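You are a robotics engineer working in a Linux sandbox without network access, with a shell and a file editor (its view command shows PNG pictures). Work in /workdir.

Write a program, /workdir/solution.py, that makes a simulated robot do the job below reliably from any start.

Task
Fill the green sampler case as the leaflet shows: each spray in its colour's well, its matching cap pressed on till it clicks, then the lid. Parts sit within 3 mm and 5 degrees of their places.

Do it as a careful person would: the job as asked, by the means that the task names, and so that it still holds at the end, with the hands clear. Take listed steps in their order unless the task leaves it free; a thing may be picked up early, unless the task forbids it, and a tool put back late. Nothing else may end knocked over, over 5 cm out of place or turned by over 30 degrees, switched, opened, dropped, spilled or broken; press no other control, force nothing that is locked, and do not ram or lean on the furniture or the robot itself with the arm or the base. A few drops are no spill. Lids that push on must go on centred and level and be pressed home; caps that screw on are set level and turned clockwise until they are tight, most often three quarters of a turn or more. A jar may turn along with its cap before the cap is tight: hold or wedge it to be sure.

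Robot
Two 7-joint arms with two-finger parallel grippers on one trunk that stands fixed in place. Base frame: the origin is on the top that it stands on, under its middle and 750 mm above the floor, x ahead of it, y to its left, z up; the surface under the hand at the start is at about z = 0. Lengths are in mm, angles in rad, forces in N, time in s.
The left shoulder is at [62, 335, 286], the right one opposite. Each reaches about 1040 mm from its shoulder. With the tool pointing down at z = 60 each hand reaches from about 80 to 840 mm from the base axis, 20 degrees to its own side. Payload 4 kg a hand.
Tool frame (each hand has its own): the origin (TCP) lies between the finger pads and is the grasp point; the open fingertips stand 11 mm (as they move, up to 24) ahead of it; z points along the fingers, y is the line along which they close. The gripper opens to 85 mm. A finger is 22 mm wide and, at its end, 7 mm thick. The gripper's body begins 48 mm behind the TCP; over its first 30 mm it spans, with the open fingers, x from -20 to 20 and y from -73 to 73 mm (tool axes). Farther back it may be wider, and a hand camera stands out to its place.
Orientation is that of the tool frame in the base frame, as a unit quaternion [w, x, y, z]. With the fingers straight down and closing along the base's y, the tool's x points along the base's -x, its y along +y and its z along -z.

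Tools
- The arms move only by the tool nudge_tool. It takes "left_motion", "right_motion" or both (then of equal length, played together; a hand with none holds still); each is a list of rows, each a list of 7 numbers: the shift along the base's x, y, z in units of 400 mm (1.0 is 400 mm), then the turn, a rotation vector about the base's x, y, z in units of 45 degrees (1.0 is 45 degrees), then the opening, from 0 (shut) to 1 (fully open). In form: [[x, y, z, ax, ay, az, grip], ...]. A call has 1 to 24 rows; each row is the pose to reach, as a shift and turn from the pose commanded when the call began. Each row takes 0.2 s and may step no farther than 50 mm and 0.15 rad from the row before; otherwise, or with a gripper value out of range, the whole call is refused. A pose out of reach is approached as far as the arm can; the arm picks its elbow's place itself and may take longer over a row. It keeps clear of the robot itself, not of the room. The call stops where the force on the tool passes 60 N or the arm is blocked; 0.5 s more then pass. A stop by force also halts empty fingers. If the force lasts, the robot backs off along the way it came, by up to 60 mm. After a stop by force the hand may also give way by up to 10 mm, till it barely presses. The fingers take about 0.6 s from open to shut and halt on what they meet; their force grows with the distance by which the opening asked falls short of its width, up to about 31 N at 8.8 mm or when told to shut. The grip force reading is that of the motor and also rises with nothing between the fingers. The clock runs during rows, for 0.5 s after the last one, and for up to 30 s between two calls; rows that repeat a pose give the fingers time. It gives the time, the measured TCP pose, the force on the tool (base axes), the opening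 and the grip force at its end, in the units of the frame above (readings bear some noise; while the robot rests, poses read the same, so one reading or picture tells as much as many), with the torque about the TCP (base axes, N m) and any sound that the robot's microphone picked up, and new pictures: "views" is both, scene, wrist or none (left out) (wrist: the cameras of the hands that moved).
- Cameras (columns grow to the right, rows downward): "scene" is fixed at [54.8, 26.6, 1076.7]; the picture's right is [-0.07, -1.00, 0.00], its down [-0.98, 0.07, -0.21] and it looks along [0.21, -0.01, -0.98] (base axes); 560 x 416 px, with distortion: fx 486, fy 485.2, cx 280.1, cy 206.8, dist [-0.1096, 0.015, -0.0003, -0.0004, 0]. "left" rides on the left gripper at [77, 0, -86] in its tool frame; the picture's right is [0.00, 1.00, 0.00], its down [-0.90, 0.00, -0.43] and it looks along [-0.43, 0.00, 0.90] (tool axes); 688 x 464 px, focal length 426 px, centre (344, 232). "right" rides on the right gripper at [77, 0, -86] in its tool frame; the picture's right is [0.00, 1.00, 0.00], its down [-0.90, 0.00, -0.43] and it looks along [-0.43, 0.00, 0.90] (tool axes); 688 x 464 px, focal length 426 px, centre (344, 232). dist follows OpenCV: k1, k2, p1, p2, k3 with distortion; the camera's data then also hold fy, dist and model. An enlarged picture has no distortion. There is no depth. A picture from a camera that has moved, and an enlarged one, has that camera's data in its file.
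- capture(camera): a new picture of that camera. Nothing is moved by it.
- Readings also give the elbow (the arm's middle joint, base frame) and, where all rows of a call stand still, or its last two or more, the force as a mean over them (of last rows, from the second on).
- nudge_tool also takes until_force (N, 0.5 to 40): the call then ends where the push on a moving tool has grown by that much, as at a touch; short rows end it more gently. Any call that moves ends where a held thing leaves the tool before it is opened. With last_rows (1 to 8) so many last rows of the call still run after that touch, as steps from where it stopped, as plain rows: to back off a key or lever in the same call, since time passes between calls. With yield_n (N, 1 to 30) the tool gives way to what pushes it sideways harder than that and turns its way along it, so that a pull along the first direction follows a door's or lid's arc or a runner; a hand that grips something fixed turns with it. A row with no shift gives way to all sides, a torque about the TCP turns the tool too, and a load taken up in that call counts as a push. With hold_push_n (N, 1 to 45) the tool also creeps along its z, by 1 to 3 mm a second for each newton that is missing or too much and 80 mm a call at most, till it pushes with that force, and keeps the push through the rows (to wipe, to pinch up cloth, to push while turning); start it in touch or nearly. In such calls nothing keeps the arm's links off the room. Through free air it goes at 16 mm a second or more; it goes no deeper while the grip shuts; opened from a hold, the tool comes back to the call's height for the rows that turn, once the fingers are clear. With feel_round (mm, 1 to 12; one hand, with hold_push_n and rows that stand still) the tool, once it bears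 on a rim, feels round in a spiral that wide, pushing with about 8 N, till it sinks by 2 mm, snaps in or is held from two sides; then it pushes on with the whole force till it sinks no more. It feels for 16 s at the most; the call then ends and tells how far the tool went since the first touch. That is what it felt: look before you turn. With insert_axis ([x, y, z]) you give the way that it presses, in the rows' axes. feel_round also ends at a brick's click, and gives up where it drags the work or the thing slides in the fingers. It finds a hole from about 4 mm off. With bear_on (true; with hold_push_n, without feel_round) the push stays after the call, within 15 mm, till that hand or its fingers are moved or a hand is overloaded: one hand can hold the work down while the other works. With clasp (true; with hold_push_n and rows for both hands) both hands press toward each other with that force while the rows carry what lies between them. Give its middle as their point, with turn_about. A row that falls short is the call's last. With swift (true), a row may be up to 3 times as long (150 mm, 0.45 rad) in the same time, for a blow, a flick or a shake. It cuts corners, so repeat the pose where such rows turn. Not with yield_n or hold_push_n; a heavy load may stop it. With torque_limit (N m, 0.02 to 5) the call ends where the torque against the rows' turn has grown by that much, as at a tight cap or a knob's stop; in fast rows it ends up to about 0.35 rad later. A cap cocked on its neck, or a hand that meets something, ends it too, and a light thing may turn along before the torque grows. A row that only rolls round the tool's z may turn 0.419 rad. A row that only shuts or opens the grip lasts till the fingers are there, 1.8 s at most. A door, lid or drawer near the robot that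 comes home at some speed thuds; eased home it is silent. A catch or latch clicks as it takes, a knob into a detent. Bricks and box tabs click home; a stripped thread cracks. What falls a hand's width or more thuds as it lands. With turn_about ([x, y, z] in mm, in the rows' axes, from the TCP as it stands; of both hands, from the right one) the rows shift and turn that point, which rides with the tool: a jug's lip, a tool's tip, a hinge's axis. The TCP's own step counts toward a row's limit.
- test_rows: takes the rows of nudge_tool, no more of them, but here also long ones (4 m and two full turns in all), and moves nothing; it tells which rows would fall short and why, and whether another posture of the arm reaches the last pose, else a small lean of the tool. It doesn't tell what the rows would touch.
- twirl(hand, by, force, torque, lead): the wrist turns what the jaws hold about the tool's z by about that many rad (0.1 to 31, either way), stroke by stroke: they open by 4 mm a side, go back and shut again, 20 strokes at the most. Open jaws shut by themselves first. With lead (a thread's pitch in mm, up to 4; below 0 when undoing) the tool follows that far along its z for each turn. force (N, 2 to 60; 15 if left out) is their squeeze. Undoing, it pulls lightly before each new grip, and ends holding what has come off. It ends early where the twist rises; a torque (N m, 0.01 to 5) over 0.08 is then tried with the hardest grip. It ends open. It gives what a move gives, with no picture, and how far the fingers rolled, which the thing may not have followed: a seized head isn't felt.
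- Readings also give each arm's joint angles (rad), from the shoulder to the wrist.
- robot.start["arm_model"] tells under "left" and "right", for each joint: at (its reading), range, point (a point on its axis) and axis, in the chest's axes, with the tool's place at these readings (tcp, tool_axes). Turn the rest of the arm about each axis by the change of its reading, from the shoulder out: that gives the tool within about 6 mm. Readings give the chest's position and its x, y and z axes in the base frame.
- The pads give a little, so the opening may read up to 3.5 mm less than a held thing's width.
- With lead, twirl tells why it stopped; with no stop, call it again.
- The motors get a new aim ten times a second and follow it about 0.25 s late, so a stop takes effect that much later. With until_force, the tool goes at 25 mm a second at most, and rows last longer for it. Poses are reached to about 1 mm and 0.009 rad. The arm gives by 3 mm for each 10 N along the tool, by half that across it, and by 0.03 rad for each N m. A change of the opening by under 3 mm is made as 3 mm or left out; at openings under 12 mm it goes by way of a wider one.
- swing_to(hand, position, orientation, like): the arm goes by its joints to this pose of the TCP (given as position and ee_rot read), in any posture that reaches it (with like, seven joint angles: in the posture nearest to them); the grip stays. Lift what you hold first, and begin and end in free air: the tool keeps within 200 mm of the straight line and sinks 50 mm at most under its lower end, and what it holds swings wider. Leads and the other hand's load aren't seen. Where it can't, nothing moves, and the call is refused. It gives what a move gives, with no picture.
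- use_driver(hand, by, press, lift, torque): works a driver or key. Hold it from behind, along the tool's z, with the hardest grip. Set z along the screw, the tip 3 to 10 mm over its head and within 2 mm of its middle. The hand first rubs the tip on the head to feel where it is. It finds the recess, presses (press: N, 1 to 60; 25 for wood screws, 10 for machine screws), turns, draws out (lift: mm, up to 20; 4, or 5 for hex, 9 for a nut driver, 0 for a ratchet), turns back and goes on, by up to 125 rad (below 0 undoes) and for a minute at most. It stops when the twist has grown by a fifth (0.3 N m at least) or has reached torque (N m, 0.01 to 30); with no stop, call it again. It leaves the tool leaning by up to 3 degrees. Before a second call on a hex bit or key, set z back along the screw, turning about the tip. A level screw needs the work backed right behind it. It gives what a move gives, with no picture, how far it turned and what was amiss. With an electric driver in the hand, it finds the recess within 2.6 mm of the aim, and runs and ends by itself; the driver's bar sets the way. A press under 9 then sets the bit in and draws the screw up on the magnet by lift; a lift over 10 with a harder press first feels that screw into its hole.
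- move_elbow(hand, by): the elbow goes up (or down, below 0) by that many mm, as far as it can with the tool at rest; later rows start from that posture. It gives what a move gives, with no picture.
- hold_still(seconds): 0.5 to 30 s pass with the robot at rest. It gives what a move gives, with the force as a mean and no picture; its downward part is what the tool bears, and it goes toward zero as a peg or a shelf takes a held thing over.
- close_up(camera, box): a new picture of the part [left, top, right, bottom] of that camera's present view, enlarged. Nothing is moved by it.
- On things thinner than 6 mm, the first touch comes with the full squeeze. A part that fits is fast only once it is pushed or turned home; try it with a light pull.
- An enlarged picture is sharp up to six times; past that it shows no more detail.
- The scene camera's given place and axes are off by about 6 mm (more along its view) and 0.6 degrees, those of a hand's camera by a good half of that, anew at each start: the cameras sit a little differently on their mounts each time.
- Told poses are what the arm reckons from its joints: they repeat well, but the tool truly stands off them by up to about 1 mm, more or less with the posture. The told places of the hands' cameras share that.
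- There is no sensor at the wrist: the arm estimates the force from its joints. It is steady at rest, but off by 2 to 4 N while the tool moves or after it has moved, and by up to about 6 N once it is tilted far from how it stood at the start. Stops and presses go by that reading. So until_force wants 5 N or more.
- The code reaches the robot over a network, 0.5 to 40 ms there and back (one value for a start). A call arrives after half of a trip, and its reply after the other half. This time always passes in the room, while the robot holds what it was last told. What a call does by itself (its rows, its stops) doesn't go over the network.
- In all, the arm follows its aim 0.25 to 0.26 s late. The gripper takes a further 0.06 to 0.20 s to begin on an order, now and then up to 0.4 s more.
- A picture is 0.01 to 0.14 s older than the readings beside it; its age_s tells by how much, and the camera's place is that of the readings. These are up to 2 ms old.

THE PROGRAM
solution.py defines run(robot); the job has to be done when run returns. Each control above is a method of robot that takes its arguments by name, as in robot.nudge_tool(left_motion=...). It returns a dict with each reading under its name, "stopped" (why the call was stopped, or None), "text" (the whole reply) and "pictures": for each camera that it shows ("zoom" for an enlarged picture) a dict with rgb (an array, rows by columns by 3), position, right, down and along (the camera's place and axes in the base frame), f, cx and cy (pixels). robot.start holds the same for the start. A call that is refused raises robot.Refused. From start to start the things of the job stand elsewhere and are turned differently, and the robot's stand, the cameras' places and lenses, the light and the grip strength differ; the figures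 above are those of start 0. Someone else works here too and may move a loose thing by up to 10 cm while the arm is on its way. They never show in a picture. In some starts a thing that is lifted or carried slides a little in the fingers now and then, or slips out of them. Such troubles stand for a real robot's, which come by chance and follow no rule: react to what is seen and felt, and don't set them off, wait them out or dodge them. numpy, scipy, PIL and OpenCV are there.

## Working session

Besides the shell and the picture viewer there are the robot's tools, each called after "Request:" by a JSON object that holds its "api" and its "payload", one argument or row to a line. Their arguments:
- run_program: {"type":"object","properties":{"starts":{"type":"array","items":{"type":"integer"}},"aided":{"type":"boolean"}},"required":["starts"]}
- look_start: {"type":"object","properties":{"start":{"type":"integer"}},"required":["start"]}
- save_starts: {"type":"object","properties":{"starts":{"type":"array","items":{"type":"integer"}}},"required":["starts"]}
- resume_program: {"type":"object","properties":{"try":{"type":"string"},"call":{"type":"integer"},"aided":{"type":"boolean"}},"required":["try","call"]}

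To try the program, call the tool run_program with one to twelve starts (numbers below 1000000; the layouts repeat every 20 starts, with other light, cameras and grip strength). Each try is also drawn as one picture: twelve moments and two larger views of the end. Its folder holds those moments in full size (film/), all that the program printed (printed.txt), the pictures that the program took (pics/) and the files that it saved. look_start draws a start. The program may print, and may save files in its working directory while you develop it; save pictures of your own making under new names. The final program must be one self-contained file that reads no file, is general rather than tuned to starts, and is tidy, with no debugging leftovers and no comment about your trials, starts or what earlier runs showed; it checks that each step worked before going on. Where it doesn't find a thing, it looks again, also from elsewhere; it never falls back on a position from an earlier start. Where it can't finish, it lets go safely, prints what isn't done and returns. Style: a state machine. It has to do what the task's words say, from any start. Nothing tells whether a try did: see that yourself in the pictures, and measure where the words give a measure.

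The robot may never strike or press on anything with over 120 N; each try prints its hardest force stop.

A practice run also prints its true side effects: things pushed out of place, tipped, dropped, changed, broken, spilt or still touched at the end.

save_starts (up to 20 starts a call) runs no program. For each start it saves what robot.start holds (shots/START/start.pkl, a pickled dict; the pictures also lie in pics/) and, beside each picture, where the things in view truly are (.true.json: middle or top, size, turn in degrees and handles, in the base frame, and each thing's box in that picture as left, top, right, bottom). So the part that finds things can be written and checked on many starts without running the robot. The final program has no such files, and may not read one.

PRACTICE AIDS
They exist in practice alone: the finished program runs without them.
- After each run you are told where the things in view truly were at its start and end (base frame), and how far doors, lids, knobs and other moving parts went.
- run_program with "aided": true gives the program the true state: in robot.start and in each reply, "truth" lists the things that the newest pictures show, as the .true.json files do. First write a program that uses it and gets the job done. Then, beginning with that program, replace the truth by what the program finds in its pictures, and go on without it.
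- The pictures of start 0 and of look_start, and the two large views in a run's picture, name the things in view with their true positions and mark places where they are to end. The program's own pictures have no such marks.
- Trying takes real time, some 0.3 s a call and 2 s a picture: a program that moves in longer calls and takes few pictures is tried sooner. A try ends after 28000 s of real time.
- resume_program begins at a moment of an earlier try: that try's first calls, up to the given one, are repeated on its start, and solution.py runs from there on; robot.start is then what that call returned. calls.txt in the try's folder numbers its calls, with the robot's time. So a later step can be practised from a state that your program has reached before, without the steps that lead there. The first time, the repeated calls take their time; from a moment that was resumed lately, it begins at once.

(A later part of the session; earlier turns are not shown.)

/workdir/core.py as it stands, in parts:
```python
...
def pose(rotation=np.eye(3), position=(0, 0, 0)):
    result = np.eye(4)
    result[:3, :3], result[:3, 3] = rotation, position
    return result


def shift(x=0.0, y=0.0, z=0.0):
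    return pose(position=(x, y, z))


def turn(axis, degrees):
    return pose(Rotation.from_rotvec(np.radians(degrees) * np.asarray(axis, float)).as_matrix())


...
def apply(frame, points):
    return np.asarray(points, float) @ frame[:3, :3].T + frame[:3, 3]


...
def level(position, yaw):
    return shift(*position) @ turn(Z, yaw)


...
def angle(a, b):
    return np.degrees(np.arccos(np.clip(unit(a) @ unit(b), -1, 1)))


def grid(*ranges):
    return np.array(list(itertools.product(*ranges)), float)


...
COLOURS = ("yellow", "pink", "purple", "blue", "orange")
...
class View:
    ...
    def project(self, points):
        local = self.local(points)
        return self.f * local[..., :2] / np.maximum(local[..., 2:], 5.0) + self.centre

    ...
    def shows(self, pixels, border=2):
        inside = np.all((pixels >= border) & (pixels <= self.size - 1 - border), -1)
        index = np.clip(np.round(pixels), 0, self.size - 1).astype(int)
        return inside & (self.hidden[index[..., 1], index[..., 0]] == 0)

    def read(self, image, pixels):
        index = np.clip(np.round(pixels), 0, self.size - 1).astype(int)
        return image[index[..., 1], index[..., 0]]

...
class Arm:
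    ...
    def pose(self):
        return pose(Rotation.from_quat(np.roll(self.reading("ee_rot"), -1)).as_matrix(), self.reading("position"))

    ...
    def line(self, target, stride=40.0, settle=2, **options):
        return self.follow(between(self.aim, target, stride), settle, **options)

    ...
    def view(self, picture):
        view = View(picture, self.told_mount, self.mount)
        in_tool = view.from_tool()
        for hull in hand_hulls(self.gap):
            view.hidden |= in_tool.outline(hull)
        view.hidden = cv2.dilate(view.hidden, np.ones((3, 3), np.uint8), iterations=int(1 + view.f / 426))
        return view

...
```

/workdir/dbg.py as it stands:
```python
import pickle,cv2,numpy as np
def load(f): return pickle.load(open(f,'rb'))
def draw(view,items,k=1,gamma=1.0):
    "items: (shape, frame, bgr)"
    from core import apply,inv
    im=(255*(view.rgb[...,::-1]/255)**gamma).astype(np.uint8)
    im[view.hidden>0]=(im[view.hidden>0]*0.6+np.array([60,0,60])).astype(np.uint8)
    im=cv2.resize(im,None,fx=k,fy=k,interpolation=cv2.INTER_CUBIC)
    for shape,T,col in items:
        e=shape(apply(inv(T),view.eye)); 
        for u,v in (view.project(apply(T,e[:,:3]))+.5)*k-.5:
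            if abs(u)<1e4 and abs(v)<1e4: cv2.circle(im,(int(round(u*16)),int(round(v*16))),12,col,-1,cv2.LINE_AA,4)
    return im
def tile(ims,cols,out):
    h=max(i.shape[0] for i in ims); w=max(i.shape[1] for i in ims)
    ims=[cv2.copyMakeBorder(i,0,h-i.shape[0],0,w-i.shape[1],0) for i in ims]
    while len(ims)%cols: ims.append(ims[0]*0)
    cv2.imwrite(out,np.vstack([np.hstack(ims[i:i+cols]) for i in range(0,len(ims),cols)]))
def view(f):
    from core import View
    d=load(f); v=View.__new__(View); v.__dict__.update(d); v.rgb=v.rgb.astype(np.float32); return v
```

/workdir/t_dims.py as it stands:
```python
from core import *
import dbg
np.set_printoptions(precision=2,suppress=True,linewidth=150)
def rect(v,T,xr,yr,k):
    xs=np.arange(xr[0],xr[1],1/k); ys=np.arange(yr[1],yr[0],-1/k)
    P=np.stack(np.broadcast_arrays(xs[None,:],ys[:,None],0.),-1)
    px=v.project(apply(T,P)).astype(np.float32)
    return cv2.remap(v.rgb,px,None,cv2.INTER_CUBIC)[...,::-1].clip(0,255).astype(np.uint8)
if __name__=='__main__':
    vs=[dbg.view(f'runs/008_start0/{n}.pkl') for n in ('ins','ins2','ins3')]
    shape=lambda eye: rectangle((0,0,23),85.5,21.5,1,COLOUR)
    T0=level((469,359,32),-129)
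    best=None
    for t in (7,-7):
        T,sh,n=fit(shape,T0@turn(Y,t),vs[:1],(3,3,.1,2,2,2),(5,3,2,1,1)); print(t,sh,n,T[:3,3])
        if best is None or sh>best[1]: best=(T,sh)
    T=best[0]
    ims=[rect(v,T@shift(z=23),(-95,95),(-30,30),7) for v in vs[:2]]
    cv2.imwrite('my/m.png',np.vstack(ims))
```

Request:
{"api": "run_program", "payload": {
  "starts": [12,13,14,15,16,17,18,19]
}}

```text
start 12: the program ran to its end; ended at 40 s after 16 calls; force stops 0; side effects: none; picture: runs/011_start12/film.png
truly, at the start (base frame, mm): sampler case middle [363.0, 16.0, 25.0], turned -96.0 degrees; foam insert middle [405.0, 352.0, 32.0], turned -14.0 degrees; sampler lid middle [403.0, -193.0, 44.0], turned -91.0 degrees; yellow sample spray middle [272.0, 201.0, 44.0], turned -91.0 degrees; pink sample spray middle [276.0, 345.0, 44.0], turned -91.0 degrees; purple sample spray middle [271.0, 153.0, 44.0], turned -91.0 degrees; blue sample spray middle [275.0, 297.0, 44.0], turned -91.0 degrees; orange sample spray middle [273.0, 249.0, 44.0], turned -91.0 degrees; yellow spray cap middle [305.0, 159.0, 18.0], turned 91.0 degrees; pink spray cap middle [242.0, -333.0, 9.0], turned 46.0 degrees; purple spray cap middle [334.0, -282.0, 18.0], turned 64.0 degrees; blue spray cap middle [476.0, -281.0, 9.0], turned -51.0 degrees; orange spray cap middle [169.0, -265.0, 8.0], turned 139.0 degrees; sampler leaflet middle [626.0, 88.0, 133.0], turned -92.0 degrees; sampler kit board middle [326.0, 44.0, 11.0], turned -91.0 degrees
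truly, at the end (base frame, mm): sampler case middle [363.0, 16.0, 25.0], turned -96.0 degrees; foam insert middle [405.0, 352.0, 32.0], turned -14.0 degrees; sampler lid middle [403.0, -193.0, 44.0], turned -91.0 degrees; yellow sample spray middle [272.0, 201.0, 44.0], turned -91.0 degrees; pink sample spray middle [276.0, 345.0, 44.0], turned -91.0 degrees; purple sample spray middle [271.0, 153.0, 44.0], turned -91.0 degrees; blue sample spray middle [275.0, 297.0, 44.0], turned -91.0 degrees; orange sample spray middle [273.0, 249.0, 44.0], turned -91.0 degrees; yellow spray cap middle [305.0, 159.0, 18.0], turned 91.0 degrees; pink spray cap middle [242.0, -333.0, 9.0], turned 46.0 degrees; purple spray cap middle [334.0, -282.0, 18.0], turned 64.0 degrees; blue spray cap middle [476.0, -281.0, 9.0], turned -51.0 degrees; orange spray cap middle [169.0, -265.0, 8.0], turned 139.0 degrees; sampler kit board middle [326.0, 44.0, 11.0], turned -91.0 degrees; sampler leaflet middle [626.0, 88.0, 133.0], turned -92.0 degrees
start [array([440.2, 132.1, 338.3]), array([ 431.8, -160.2,  312.3])] [array([ 0.11,  0.33, -0.53,  1.41,  0.16,  1.45,  2.51]), array([-0.12,  0.34, -0.76,  1.54,  0.24,  1.36,  2.48])]
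left 0 12.8 [-1.44  0.38 -2.42  1.89  0.62  1.32 -1.08]
right 0 12.8 [-1.45  0.38 -2.43  1.89  0.62  1.32 -1.08]
left 1 3.0 [-0.66  0.3  -1.3   1.73  0.3   1.34 -0.7 ]
right 1 2.9 [-0.67  0.3  -1.3   1.73  0.3   1.34 -0.69]
left 2 3.2 [-0.78  0.09 -1.12  1.82 -0.05  1.32 -1.3 ]
right 2 3.2 [-0.78  0.08 -1.11  1.82 -0.06  1.32 -1.28]
[ 76.57   0.02 -85.88] [ 77.44  -0.83 -84.02]
[ 76.8    0.13 -85.53] [ 76.03   6.12 -82.01]

start 13: the program ran to its end; ended at 39 s after 16 calls; force stops 0; side effects: none; picture: runs/011_start13/film.png
truly, at the start (base frame, mm): sampler case middle [368.0, 20.0, 25.0], turned 177.0 degrees; foam insert middle [397.0, 360.0, 32.0], turned -116.0 degrees; sampler lid middle [415.0, -188.0, 44.0], turned -88.0 degrees; yellow sample spray middle [262.0, 199.0, 44.0], turned -88.0 degrees; pink sample spray middle [257.0, 343.0, 44.0], turned -88.0 degrees; purple sample spray middle [264.0, 151.0, 44.0], turned -88.0 degrees; blue sample spray middle [259.0, 295.0, 44.0], turned -88.0 degrees; orange sample spray middle [261.0, 247.0, 44.0], turned -88.0 degrees; yellow spray cap middle [324.0, -246.0, 18.0], turned -54.0 degrees; purple spray cap middle [224.0, 173.0, 18.0], turned -60.0 degrees; blue spray cap middle [345.0, -150.0, 18.0], turned -131.0 degrees; orange spray cap middle [223.0, -240.0, 18.0], turned 12.0 degrees; sampler leaflet middle [600.0, 107.0, 133.0], turned -93.0 degrees; sampler kit board middle [325.0, 45.0, 11.0], turned -88.0 degrees
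truly, at the end (base frame, mm): sampler case middle [368.0, 20.0, 25.0], turned 177.0 degrees; foam insert middle [397.0, 360.0, 32.0], turned -116.0 degrees; sampler lid middle [415.0, -188.0, 44.0], turned -88.0 degrees; yellow sample spray middle [262.0, 199.0, 44.0], turned -88.0 degrees; pink sample spray middle [257.0, 343.0, 44.0], turned -88.0 degrees; purple sample spray middle [264.0, 151.0, 44.0], turned -88.0 degrees; blue sample spray middle [259.0, 295.0, 44.0], turned -88.0 degrees; orange sample spray middle [261.0, 247.0, 44.0], turned -88.0 degrees; yellow spray cap middle [324.0, -246.0, 18.0], turned -54.0 degrees; pink spray cap middle [278.0, -309.0, 9.0], turned -13.0 degrees; purple spray cap middle [224.0, 173.0, 18.0], turned -60.0 degrees; blue spray cap middle [345.0, -150.0, 18.0], turned -131.0 degrees; orange spray cap middle [223.0, -240.0, 18.0], turned 12.0 degrees; sampler kit board middle [325.0, 45.0, 11.0], turned -88.0 degrees; sampler leaflet middle [600.0, 107.0, 133.0], turned -93.0 degrees
start [array([359.1, 113.7, 359.2]), array([ 429.2, -165.5,  326.7])] [array([ 0.25,  0.16, -0.45,  1.53,  0.07,  1.47,  2.44]), array([-0.15,  0.32, -0.78,  1.51,  0.23,  1.41,  2.5 ])]
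left 0 12.4 [-1.44  0.38 -2.43  1.9   0.63  1.33 -1.09]
right 0 12.9 [-1.45  0.38 -2.43  1.89  0.62  1.32 -1.08]
left 1 2.9 [-0.66  0.31 -1.31  1.72  0.31  1.35 -0.71]
right 1 2.8 [-0.67  0.3  -1.31  1.73  0.31  1.34 -0.7 ]
left 2 3.2 [-0.77  0.08 -1.09  1.83 -0.07  1.31 -1.26]
right 2 3.2 [-0.76  0.08 -1.1   1.82 -0.07  1.32 -1.28]
[ 76.91  -0.07 -85.84] [ 73.94  -1.85 -82.56]
[ 76.84  -0.01 -85.51] [ 77.05   2.28 -86.06]

start 14: the program ran to its end; ended at 41 s after 16 calls; force stops 0; side effects: none; picture: runs/011_start14/film.png
truly, at the start (base frame, mm): sampler case middle [382.0, 42.0, 25.0], turned -132.0 degrees; foam insert middle [394.0, 206.0, 32.0], turned 144.0 degrees; sampler lid middle [405.0, -209.0, 44.0], turned -74.0 degrees; yellow sample spray middle [274.0, 200.0, 44.0], turned -90.0 degrees; pink sample spray middle [274.0, 344.0, 44.0], turned -90.0 degrees; purple sample spray middle [274.0, 152.0, 44.0], turned -90.0 degrees; blue sample spray middle [274.0, 296.0, 44.0], turned -90.0 degrees; orange sample spray middle [274.0, 248.0, 44.0], turned -90.0 degrees; yellow spray cap middle [250.0, -140.0, 18.0], turned -48.0 degrees; pink spray cap middle [233.0, -322.0, 9.0], turned 1.0 degrees; purple spray cap middle [186.0, -113.0, 11.0], turned 135.0 degrees; blue spray cap middle [185.0, -221.0, 8.0], turned 175.0 degrees; orange spray cap middle [318.0, -175.0, 18.0], turned 11.0 degrees; sampler leaflet middle [607.0, 32.0, 133.0], turned -87.0 degrees; sampler kit board middle [331.0, 44.0, 11.0], turned -90.0 degrees
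truly, at the end (base frame, mm): sampler case middle [382.0, 42.0, 25.0], turned -132.0 degrees; foam insert middle [394.0, 206.0, 32.0], turned 144.0 degrees; sampler lid middle [405.0, -209.0, 44.0], turned -74.0 degrees; yellow sample spray middle [274.0, 200.0, 44.0], turned -90.0 degrees; pink sample spray middle [274.0, 344.0, 44.0], turned -90.0 degrees; purple sample spray middle [274.0, 152.0, 44.0], turned -90.0 degrees; blue sample spray middle [274.0, 296.0, 44.0], turned -90.0 degrees; orange sample spray middle [274.0, 248.0, 44.0], turned -90.0 degrees; yellow spray cap middle [250.0, -140.0, 18.0], turned -48.0 degrees; pink spray cap middle [233.0, -322.0, 9.0], turned 1.0 degrees; purple spray cap middle [186.0, -113.0, 11.0], turned 135.0 degrees; blue spray cap middle [185.0, -221.0, 8.0], turned 175.0 degrees; orange spray cap middle [318.0, -175.0, 18.0], turned 11.0 degrees; sampler kit board middle [331.0, 44.0, 11.0], turned -90.0 degrees; sampler leaflet middle [607.0, 32.0, 133.0], turned -87.0 degrees
start [array([473.1, 267.9, 260.5]), array([ 439. , -137.4,  301.2])] [array([-0.35,  0.39, -0.7 ,  1.63,  0.26,  1.22,  2.74]), array([ 0.01,  0.36, -0.65,  1.51,  0.22,  1.34,  2.46])]
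right 0 12.6 [-1.45  0.37 -2.43  1.89  0.62  1.33 -1.08]
left 0 13.7 [-1.46  0.37 -2.43  1.89  0.62  1.32 -1.07]
right 1 2.9 [-0.66  0.31 -1.31  1.73  0.31  1.34 -0.71]
left 1 2.9 [-0.66  0.3  -1.3   1.73  0.3   1.34 -0.7 ]
right 2 3.2 [-0.77  0.07 -1.1   1.83 -0.07  1.32 -1.27]
left 2 3.2 [-0.76  0.08 -1.09  1.82 -0.07  1.32 -1.28]
[ 76.78  -0.05 -85.73] [ 77.62  -0.62 -79.11]
[ 76.77  -0.22 -85.9 ] [ 76.86   0.62 -86.68]

start 15: the program ran to its end; ended at 39 s after 16 calls; force stops 0; side effects: none; picture: runs/011_start15/film.png
truly, at the start (base frame, mm): sampler case middle [223.0, 21.0, 25.0], turned 136.0 degrees; foam insert middle [351.0, 231.0, 32.0], turned 94.0 degrees; sampler lid middle [364.0, -205.0, 44.0], turned -91.0 degrees; yellow sample spray middle [229.0, 188.0, 44.0], turned -91.0 degrees; pink sample spray middle [231.0, 332.0, 44.0], turned -91.0 degrees; purple sample spray middle [229.0, 140.0, 44.0], turned -91.0 degrees; blue sample spray middle [231.0, 284.0, 44.0], turned -91.0 degrees; orange sample spray middle [230.0, 236.0, 44.0], turned -91.0 degrees; yellow spray cap middle [214.0, -168.0, 18.0], turned 20.0 degrees; pink spray cap middle [299.0, -303.0, 18.0], turned 17.0 degrees; purple spray cap middle [257.0, -111.0, 18.0], turned 6.0 degrees; blue spray cap middle [173.0, -117.0, 18.0], turned -108.0 degrees; orange spray cap middle [125.0, -277.0, 11.0], turned 161.0 degrees; sampler leaflet middle [548.0, -16.0, 133.0], turned -90.0 degrees; sampler kit board middle [285.0, 31.0, 11.0], turned -91.0 degrees
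truly, at the end (base frame, mm): sampler case middle [223.0, 21.0, 25.0], turned 136.0 degrees; foam insert middle [351.0, 231.0, 32.0], turned 94.0 degrees; sampler lid middle [364.0, -205.0, 44.0], turned -91.0 degrees; yellow sample spray middle [229.0, 188.0, 44.0], turned -91.0 degrees; pink sample spray middle [231.0, 332.0, 44.0], turned -91.0 degrees; purple sample spray middle [229.0, 140.0, 44.0], turned -91.0 degrees; blue sample spray middle [231.0, 284.0, 44.0], turned -91.0 degrees; orange sample spray middle [230.0, 236.0, 44.0], turned -91.0 degrees; yellow spray cap middle [214.0, -168.0, 18.0], turned 20.0 degrees; pink spray cap middle [299.0, -303.0, 18.0], turned 17.0 degrees; purple spray cap middle [257.0, -111.0, 18.0], turned 6.0 degrees; blue spray cap middle [173.0, -117.0, 18.0], turned -108.0 degrees; orange spray cap middle [125.0, -277.0, 11.0], turned 161.0 degrees; sampler kit board middle [285.0, 31.0, 11.0], turned -91.0 degrees; sampler leaflet middle [548.0, -16.0, 133.0], turned -90.0 degrees
start [array([438.8, 136.7, 287.3]), array([ 480. , -254.3,  326. ])] [array([-0.07,  0.4 , -0.78,  1.54,  0.29,  1.32,  2.39]), array([-0.59,  0.61, -1.36,  1.44,  0.59,  1.56,  2.41])]
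left 0 12.4 [-1.45  0.38 -2.43  1.89  0.63  1.32 -1.08]
right 0 12.5 [-1.44  0.38 -2.43  1.89  0.63  1.33 -1.08]
left 1 3.0 [-0.67  0.31 -1.31  1.73  0.3   1.34 -0.7 ]
right 1 2.8 [-0.67  0.31 -1.31  1.73  0.3   1.34 -0.7 ]
left 2 3.2 [-0.76  0.08 -1.1   1.82 -0.06  1.32 -1.28]
right 2 3.1 [-0.76  0.08 -1.09  1.82 -0.07  1.32 -1.27]
[ 76.63   0.1  -85.71] [ 78.94   2.02 -89.41]
[ 76.78   0.06 -85.41] [ 74.95   2.17 -83.22]

start 16: the program ran to its end; ended at 40 s after 16 calls; force stops 0; side effects: none; picture: runs/011_start16/film.png
truly, at the start (base frame, mm): sampler case middle [262.0, -9.0, 25.0], turned -15.0 degrees; foam insert middle [417.0, 301.0, 32.0], turned 93.0 degrees; sampler lid middle [414.0, -154.0, 44.0], turned 81.0 degrees; yellow sample spray middle [259.0, 202.0, 44.0], turned -91.0 degrees; pink sample spray middle [261.0, 346.0, 44.0], turned -91.0 degrees; purple sample spray middle [258.0, 154.0, 44.0], turned -91.0 degrees; blue sample spray middle [260.0, 298.0, 44.0], turned -91.0 degrees; orange sample spray middle [260.0, 250.0, 44.0], turned -91.0 degrees; yellow spray cap middle [334.0, 206.0, 18.0], turned -160.0 degrees; pink spray cap middle [301.0, -269.0, 18.0], turned 156.0 degrees; purple spray cap middle [287.0, -90.0, 18.0], turned 148.0 degrees; blue spray cap middle [227.0, -308.0, 9.0], turned 101.0 degrees; orange spray cap middle [358.0, -317.0, 9.0], turned -59.0 degrees; sampler leaflet middle [585.0, 76.0, 133.0], turned -86.0 degrees; sampler kit board middle [314.0, 45.0, 11.0], turned -91.0 degrees
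truly, at the end (base frame, mm): sampler case middle [262.0, -9.0, 25.0], turned -15.0 degrees; foam insert middle [417.0, 301.0, 32.0], turned 93.0 degrees; sampler lid middle [414.0, -154.0, 44.0], turned 81.0 degrees; yellow sample spray middle [259.0, 202.0, 44.0], turned -91.0 degrees; pink sample spray middle [261.0, 346.0, 44.0], turned -91.0 degrees; purple sample spray middle [258.0, 154.0, 44.0], turned -91.0 degrees; blue sample spray middle [260.0, 298.0, 44.0], turned -91.0 degrees; orange sample spray middle [260.0, 250.0, 44.0], turned -91.0 degrees; yellow spray cap middle [334.0, 206.0, 18.0], turned -160.0 degrees; pink spray cap middle [301.0, -269.0, 18.0], turned 156.0 degrees; purple spray cap middle [287.0, -90.0, 18.0], turned 148.0 degrees; blue spray cap middle [227.0, -308.0, 9.0], turned 101.0 degrees; orange spray cap middle [358.0, -317.0, 9.0], turned -59.0 degrees; sampler kit board middle [314.0, 45.0, 11.0], turned -91.0 degrees; sampler leaflet middle [585.0, 76.0, 133.0], turned -86.0 degrees
start [array([440.4, 131.4, 299.4]), array([ 427.3, -169.9,  303.9])] [array([ 0.09,  0.35, -0.55,  1.51,  0.19,  1.33,  2.48]), array([-0.17,  0.32, -0.78,  1.58,  0.23,  1.33,  2.5 ])]
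left 0 12.8 [-1.45  0.38 -2.43  1.89  0.62  1.32 -1.08]
right 0 12.9 [-1.44  0.38 -2.43  1.89  0.62  1.32 -1.08]
left 1 3.0 [-0.66  0.3  -1.3   1.73  0.3   1.34 -0.7 ]
right 1 3.0 [-0.67  0.31 -1.31  1.73  0.3   1.34 -0.7 ]
left 2 3.2 [-0.79  0.08 -1.12  1.83 -0.07  1.32 -1.27]
right 2 3.2 [-0.76  0.08 -1.09  1.82 -0.06  1.32 -1.28]
[ 76.78   0.12 -85.87] [ 74.33   0.74 -89.19]
[ 76.86  -0.05 -85.63] [ 77.85   1.68 -78.67]

start 17: the program ran to its end; ended at 39 s after 16 calls; force stops 0; side effects: none; picture: runs/011_start17/film.png
truly, at the start (base frame, mm): sampler case middle [286.0, 78.0, 25.0], turned -24.0 degrees; foam insert middle [457.0, 355.0, 32.0], turned -141.0 degrees; sampler lid middle [480.0, -220.0, 43.0], turned -15.0 degrees; yellow sample spray middle [274.0, 206.0, 44.0], turned -90.0 degrees; pink sample spray middle [274.0, 350.0, 44.0], turned -90.0 degrees; purple sample spray middle [274.0, 158.0, 44.0], turned -90.0 degrees; blue sample spray middle [274.0, 302.0, 44.0], turned -90.0 degrees; orange sample spray middle [274.0, 254.0, 44.0], turned -90.0 degrees; yellow spray cap middle [363.0, -107.0, 18.0], turned 107.0 degrees; pink spray cap middle [447.0, -346.0, 9.0], turned -27.0 degrees; purple spray cap middle [204.0, 192.0, 18.0], turned -148.0 degrees; blue spray cap middle [291.0, -311.0, 9.0], turned 173.0 degrees; orange spray cap middle [325.0, -207.0, 18.0], turned -72.0 degrees; sampler leaflet middle [594.0, 53.0, 133.0], turned -88.0 degrees; sampler kit board middle [331.0, 50.0, 11.0], turned -90.0 degrees
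truly, at the end (base frame, mm): sampler case middle [286.0, 78.0, 25.0], turned -24.0 degrees; foam insert middle [457.0, 355.0, 32.0], turned -141.0 degrees; sampler lid middle [480.0, -220.0, 43.0], turned -15.0 degrees; yellow sample spray middle [274.0, 206.0, 44.0], turned -90.0 degrees; pink sample spray middle [274.0, 350.0, 44.0], turned -90.0 degrees; purple sample spray middle [274.0, 158.0, 44.0], turned -90.0 degrees; blue sample spray middle [274.0, 302.0, 44.0], turned -90.0 degrees; orange sample spray middle [274.0, 254.0, 44.0], turned -90.0 degrees; yellow spray cap middle [363.0, -107.0, 18.0], turned 107.0 degrees; pink spray cap middle [447.0, -346.0, 9.0], turned -27.0 degrees; purple spray cap middle [204.0, 192.0, 18.0], turned -148.0 degrees; blue spray cap middle [291.0, -311.0, 9.0], turned 173.0 degrees; orange spray cap middle [325.0, -207.0, 18.0], turned -72.0 degrees; sampler kit board middle [331.0, 50.0, 11.0], turned -90.0 degrees; sampler leaflet middle [594.0, 53.0, 133.0], turned -88.0 degrees
start [array([510. , 271.2, 262.2]), array([365.4, -88.4, 333.2])] [array([-0.58,  0.74, -1.33,  1.5 ,  0.72,  1.46,  2.38]), array([ 0.4 ,  0.21, -0.34,  1.55,  0.07,  1.39,  2.4 ])]
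right 0 12.5 [-1.44  0.38 -2.43  1.89  0.63  1.32 -1.08]
left 0 12.7 [-1.46  0.37 -2.44  1.89  0.62  1.32 -1.07]
right 1 2.9 [-0.66  0.3  -1.3   1.73  0.3   1.34 -0.69]
left 1 3.0 [-0.66  0.3  -1.3   1.73  0.3   1.34 -0.7 ]
right 2 3.1 [-0.78  0.09 -1.11  1.82 -0.06  1.32 -1.28]
left 2 3.2 [-0.79  0.09 -1.13  1.82 -0.06  1.32 -1.28]
[ 76.66   0.04 -85.51] [ 80.84   3.16 -92.68]
[ 76.81  -0.08 -85.76] [ 74.54   1.26 -80.15]

start 18: the program ran to its end; ended at 40 s after 16 calls; force stops 0; side effects: none; picture: runs/011_start18/film.png
truly, at the start (base frame, mm): sampler case middle [370.0, 17.0, 25.0], turned -171.0 degrees; foam insert middle [407.0, 343.0, 32.0], turned -165.0 degrees; sampler lid middle [491.0, -215.0, 42.0], turned 177.0 degrees; yellow sample spray middle [274.0, 206.0, 44.0], turned -90.0 degrees; pink sample spray middle [274.0, 350.0, 44.0], turned -90.0 degrees; purple sample spray middle [274.0, 158.0, 44.0], turned -90.0 degrees; blue sample spray middle [274.0, 302.0, 44.0], turned -90.0 degrees; orange sample spray middle [274.0, 254.0, 44.0], turned -90.0 degrees; yellow spray cap middle [289.0, -279.0, 18.0], turned 50.0 degrees; pink spray cap middle [327.0, -313.0, 9.0], turned 131.0 degrees; purple spray cap middle [229.0, -222.0, 18.0], turned 86.0 degrees; blue spray cap middle [181.0, -89.0, 9.0], turned -75.0 degrees; orange spray cap middle [228.0, -120.0, 18.0], turned 116.0 degrees; sampler leaflet middle [621.0, 64.0, 133.0], turned -87.0 degrees; sampler kit board middle [331.0, 50.0, 11.0], turned -90.0 degrees
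truly, at the end (base frame, mm): sampler case middle [370.0, 17.0, 25.0], turned -171.0 degrees; foam insert middle [407.0, 343.0, 32.0], turned -165.0 degrees; sampler lid middle [491.0, -215.0, 42.0], turned 177.0 degrees; yellow sample spray middle [274.0, 206.0, 44.0], turned -90.0 degrees; pink sample spray middle [274.0, 350.0, 44.0], turned -90.0 degrees; purple sample spray middle [274.0, 158.0, 44.0], turned -90.0 degrees; blue sample spray middle [274.0, 302.0, 44.0], turned -90.0 degrees; orange sample spray middle [274.0, 254.0, 44.0], turned -90.0 degrees; yellow spray cap middle [289.0, -279.0, 18.0], turned 50.0 degrees; pink spray cap middle [327.0, -313.0, 9.0], turned 131.0 degrees; purple spray cap middle [229.0, -222.0, 18.0], turned 86.0 degrees; blue spray cap middle [181.0, -89.0, 9.0], turned -75.0 degrees; orange spray cap middle [228.0, -120.0, 18.0], turned 116.0 degrees; sampler kit board middle [331.0, 50.0, 11.0], turned -90.0 degrees; sampler leaflet middle [621.0, 64.0, 133.0], turned -87.0 degrees
start [array([426. , 173. , 307.7]), array([ 423.2, -179.3,  260. ])] [array([-0.04,  0.28, -0.59,  1.58,  0.16,  1.33,  2.58]), array([-0.21,  0.35, -0.81,  1.71,  0.27,  1.2 ,  2.47])]
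left 0 13.1 [-1.45  0.38 -2.43  1.89  0.62  1.32 -1.07]
right 0 12.9 [-1.45  0.37 -2.43  1.89  0.62  1.32 -1.07]
left 1 3.0 [-0.66  0.31 -1.31  1.73  0.31  1.34 -0.7 ]
right 1 2.9 [-0.67  0.31 -1.3   1.73  0.3   1.34 -0.7 ]
left 2 3.2 [-0.75  0.09 -1.1   1.82 -0.06  1.32 -1.29]
right 2 3.2 [-0.76  0.08 -1.09  1.82 -0.07  1.32 -1.28]
[ 76.88  -0.12 -85.71] [ 78.31  -4.95 -86.72]
[ 76.6    0.11 -85.47] [ 74.56  -0.62 -81.14]

start 19: the program ran to its end; ended at 40 s after 16 calls; force stops 0; side effects: none; picture: runs/011_start19/film.png
truly, at the start (base frame, mm): sampler case middle [318.0, 13.0, 25.0], turned -89.0 degrees; foam insert middle [366.0, 270.0, 32.0], turned 62.0 degrees; sampler lid middle [397.0, -221.0, 44.0], turned -89.0 degrees; yellow sample spray middle [250.0, 168.0, 44.0], turned -89.0 degrees; pink sample spray middle [247.0, 312.0, 44.0], turned -89.0 degrees; purple sample spray middle [251.0, 120.0, 44.0], turned -89.0 degrees; blue sample spray middle [248.0, 264.0, 44.0], turned -89.0 degrees; orange sample spray middle [249.0, 216.0, 44.0], turned -89.0 degrees; yellow spray cap middle [200.0, -252.0, 18.0], turned -1.0 degrees; pink spray cap middle [335.0, -110.0, 18.0], turned 71.0 degrees; purple spray cap middle [199.0, -202.0, 18.0], turned 57.0 degrees; blue spray cap middle [315.0, -220.0, 18.0], turned 63.0 degrees; orange spray cap middle [311.0, -355.0, 9.0], turned -132.0 degrees; sampler leaflet middle [623.0, -67.0, 133.0], turned -91.0 degrees; sampler kit board middle [310.0, 13.0, 11.0], turned -89.0 degrees
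truly, at the end (base frame, mm): sampler case middle [318.0, 13.0, 25.0], turned -89.0 degrees; foam insert middle [366.0, 270.0, 32.0], turned 62.0 degrees; sampler lid middle [397.0, -221.0, 44.0], turned -89.0 degrees; yellow sample spray middle [250.0, 168.0, 44.0], turned -89.0 degrees; pink sample spray middle [247.0, 312.0, 44.0], turned -89.0 degrees; purple sample spray middle [251.0, 120.0, 44.0], turned -89.0 degrees; blue sample spray middle [248.0, 264.0, 44.0], turned -89.0 degrees; orange sample spray middle [249.0, 216.0, 44.0], turned -89.0 degrees; yellow spray cap middle [200.0, -252.0, 18.0], turned -1.0 degrees; pink spray cap middle [335.0, -110.0, 18.0], turned 71.0 degrees; purple spray cap middle [199.0, -202.0, 18.0], turned 57.0 degrees; blue spray cap middle [315.0, -220.0, 18.0], turned 63.0 degrees; orange spray cap middle [311.0, -355.0, 9.0], turned -132.0 degrees; sampler kit board middle [310.0, 13.0, 11.0], turned -89.0 degrees; sampler leaflet middle [623.0, -67.0, 133.0], turned -91.0 degrees
start [array([421.1, 184.7, 327.8]), array([ 484.7, -246.8,  316.3])] [array([-0.04,  0.24, -0.54,  1.56,  0.12,  1.38,  2.63]), array([-0.5 ,  0.51, -1.12,  1.45,  0.46,  1.47,  2.52])]
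left 0 13.0 [-1.46  0.38 -2.44  1.89  0.62  1.32 -1.08]
right 0 12.8 [-1.45  0.38 -2.43  1.89  0.63  1.32 -1.08]
left 1 2.9 [-0.67  0.3  -1.3   1.73  0.3   1.33 -0.69]
right 1 2.9 [-0.65  0.31 -1.3   1.72  0.31  1.35 -0.7 ]
left 2 3.1 [-0.78  0.08 -1.11  1.83 -0.06  1.32 -1.28]
right 2 3.2 [-0.76  0.08 -1.09  1.83 -0.07  1.32 -1.27]
[ 76.73  -0.09 -85.92] [ 73.09   2.41 -80.01]
[ 76.83   0.13 -85.67] [ 77.02   0.21 -83.01]
```

```bash
cd /workdir && cat > data.py <<'E'
import glob,json,dbg,numpy as np
from core import *
def truth(s):
    out={}
    for f in glob.glob(f'shots/{s%20}/pics/*.true.json'):
        for t in json.load(open(f))['things']: out[short(t['name'])]=t
    return out
def short(n):
    w=n.split()
    return w[0]+' cap' if w[-1]=='cap' else w[0]+' spray' if w[-1]=='spray' else w[-1]
def views(s,ks=(1,2,3)):
    d=glob.glob(f'runs/009_start{s}')+glob.glob(f'runs/01[01]_start{s}')
    return [dbg.view(f'{d[0]}/{h}{k}.pkl') for h in ('left','right') for k in ks]
STARTS=[s for s in range(20) if s!=10]
E
cat > t_col.py <<'E'
from data import *
import collections
S=collections.defaultdict(list)
for s in STARTS:
    t=truth(s)
    for v in views(s):
        def add(k,p):
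            px=v.project(np.atleast_2d(p)); ok=v.shows(px)
            for c in v.read(v.rgb,px[ok]): S[k].append(c)
        for c in COLOURS:
            if c+' cap' in t: add('cap '+c,t[c+' cap']['centre'])
        I=level(t['insert']['centre'],t['insert']['yaw'])
        if t['insert']['tilt']==0:
            for i,c in enumerate(COLOURS): add('mark '+c,apply(I,[(32*(i-2),y,23) for y in (15,-15)]))
            add('card',apply(I,[(16,0,23),(-16,0,23)]))
        add('case',apply(level(t['case']['centre'],t['case']['yaw']),grid((-60,0,60),(-15,0,15),(10,))))
        add('lid',apply(level(t['lid']['centre'],t['lid']['yaw']),grid((-60,0,60),(-10,0,10),(35,))))
        B=level(t['board']['centre'][:2]+[9],t['board']['yaw'])
        add('board',apply(B,grid((-100,0,100,200),(-110,110),(0,))))
        add('rim',apply(B,grid((-200,-100,0,100,200),(-129,129),(0,))))
        add('table',apply(B,grid((-200,-100,0,100,200),(-160,150),(-9,))))
for k,a in sorted(S.items()):
    a=np.array(a,np.float32); h=cv2.cvtColor(a[None]/255,cv2.COLOR_RGB2HSV)[0]
    m=np.degrees(np.angle(np.exp(1j*np.radians(h[:,0])).sum())); H=(h[:,0]-m+180)%360-180+m
    q=(3,15,50,85,97)
    print(f'{k:12s}',len(a),'H',np.percentile(H,q).round(),'S',np.percentile(h[:,1],q).round(2),'V',np.percentile(h[:,2],q).round(2))
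E
python3 t_col.py
```

```text
board        773 H [ 26.  30.  38.  60. 159.] S [0.05 0.08 0.14 0.19 0.31] V [0.17 0.37 0.5  0.59 0.67]
cap blue     61 H [-136. -136. -134. -133. -132.] S [0.5  0.56 0.63 0.68 0.72] V [0.48 0.55 0.61 0.7  0.79]
cap orange   75 H [19. 20. 22. 23. 24.] S [0.63 0.68 0.74 0.79 0.81] V [0.57 0.69 0.81 0.94 0.98]
cap pink     64 H [-27. -23. -18. -15. -11.] S [0.32 0.37 0.4  0.43 0.47] V [0.6  0.73 0.82 0.92 0.99]
cap purple   77 H [-96. -92. -87. -82. -76.] S [0.38 0.45 0.5  0.56 0.73] V [0.15 0.43 0.53 0.62 0.68]
cap yellow   81 H [44. 46. 47. 49. 50.] S [0.62 0.68 0.74 0.79 0.81] V [0.68 0.76 0.85 0.96 1.  ]
card         83 H [30. 33. 39. 52. 60.] S [0.07 0.11 0.15 0.18 0.21] V [0.68 0.73 0.82 0.94 1.  ]
case         941 H [ 96. 132. 154. 170. 180.] S [0.08 0.11 0.17 0.29 0.39] V [0.06 0.09 0.16 0.22 0.25]
lid          530 H [110. 140. 154. 167. 176.] S [0.11 0.14 0.18 0.21 0.24] V [0.24 0.26 0.3  0.35 0.38]
mark blue    85 H [-137. -136. -135. -133. -131.] S [0.57 0.63 0.65 0.68 0.71] V [0.5  0.57 0.69 0.78 0.9 ]
mark orange  84 H [21. 22. 23. 24. 26.] S [0.69 0.72 0.77 0.79 0.82] V [0.67 0.72 0.86 0.95 1.  ]
mark pink    85 H [-33. -24. -20. -17. -12.] S [0.26 0.35 0.4  0.42 0.44] V [0.73 0.77 0.87 0.99 1.  ]
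mark purple  82 H [-93. -92. -89. -84. -78.] S [0.5  0.52 0.55 0.57 0.58] V [0.46 0.51 0.59 0.68 0.79]
mark yellow  79 H [45. 47. 48. 51. 60.] S [0.68 0.71 0.75 0.78 0.82] V [0.73 0.78 0.88 0.99 1.  ]
rim          910 H [ 28.  30.  32.  36. 135.] S [0.2  0.34 0.4  0.44 0.48] V [0.28 0.52 0.63 0.75 0.84]
table        852 H [25. 28. 32. 37. 43.] S [0.14 0.17 0.22 0.26 0.32] V [0.39 0.56 0.68 0.8  0.91]
```

```bash
cd /workdir && cat > t_leaf.py <<'E'
from data import *
from t_dims import rect
ims=[]
for s in (5,8,11,15):
    t=truth(s)['leaflet']; L=level(t['centre'][:2]+[0],t['yaw']+90)@shift(x=-96)@turn(Y,27)  # z up the sheet
    P=L@pose(np.c_[-Y,Z,-X])
    vs=views(s,(1,))
    im=np.hstack([rect(vs[0],P,(-240,0),(-25,130),3),rect(vs[1],P,(0,240),(-25,130),3)])
    for x in (-210,210): cv2.line(im,((x+240)*3,0),((x+240)*3,30),(0,0,255))
    cv2.line(im,(0,390),(60,390),(0,0,255))
    ims.append(im)
cv2.imwrite('my/m.png',np.vstack(ims[:2]+[np.hstack([rect(views(5,(1,))[0],level(truth(5)['board']['centre'][:2]+[9],-90),(-360,-240),(50,150),6),rect(views(5,(1,))[1],level(truth(5)['board']['centre'][:2]+[9],-90),(240,360),(-150,-50),6)])]))
E
python3 t_leaf.py
```

```text
(no output)
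```

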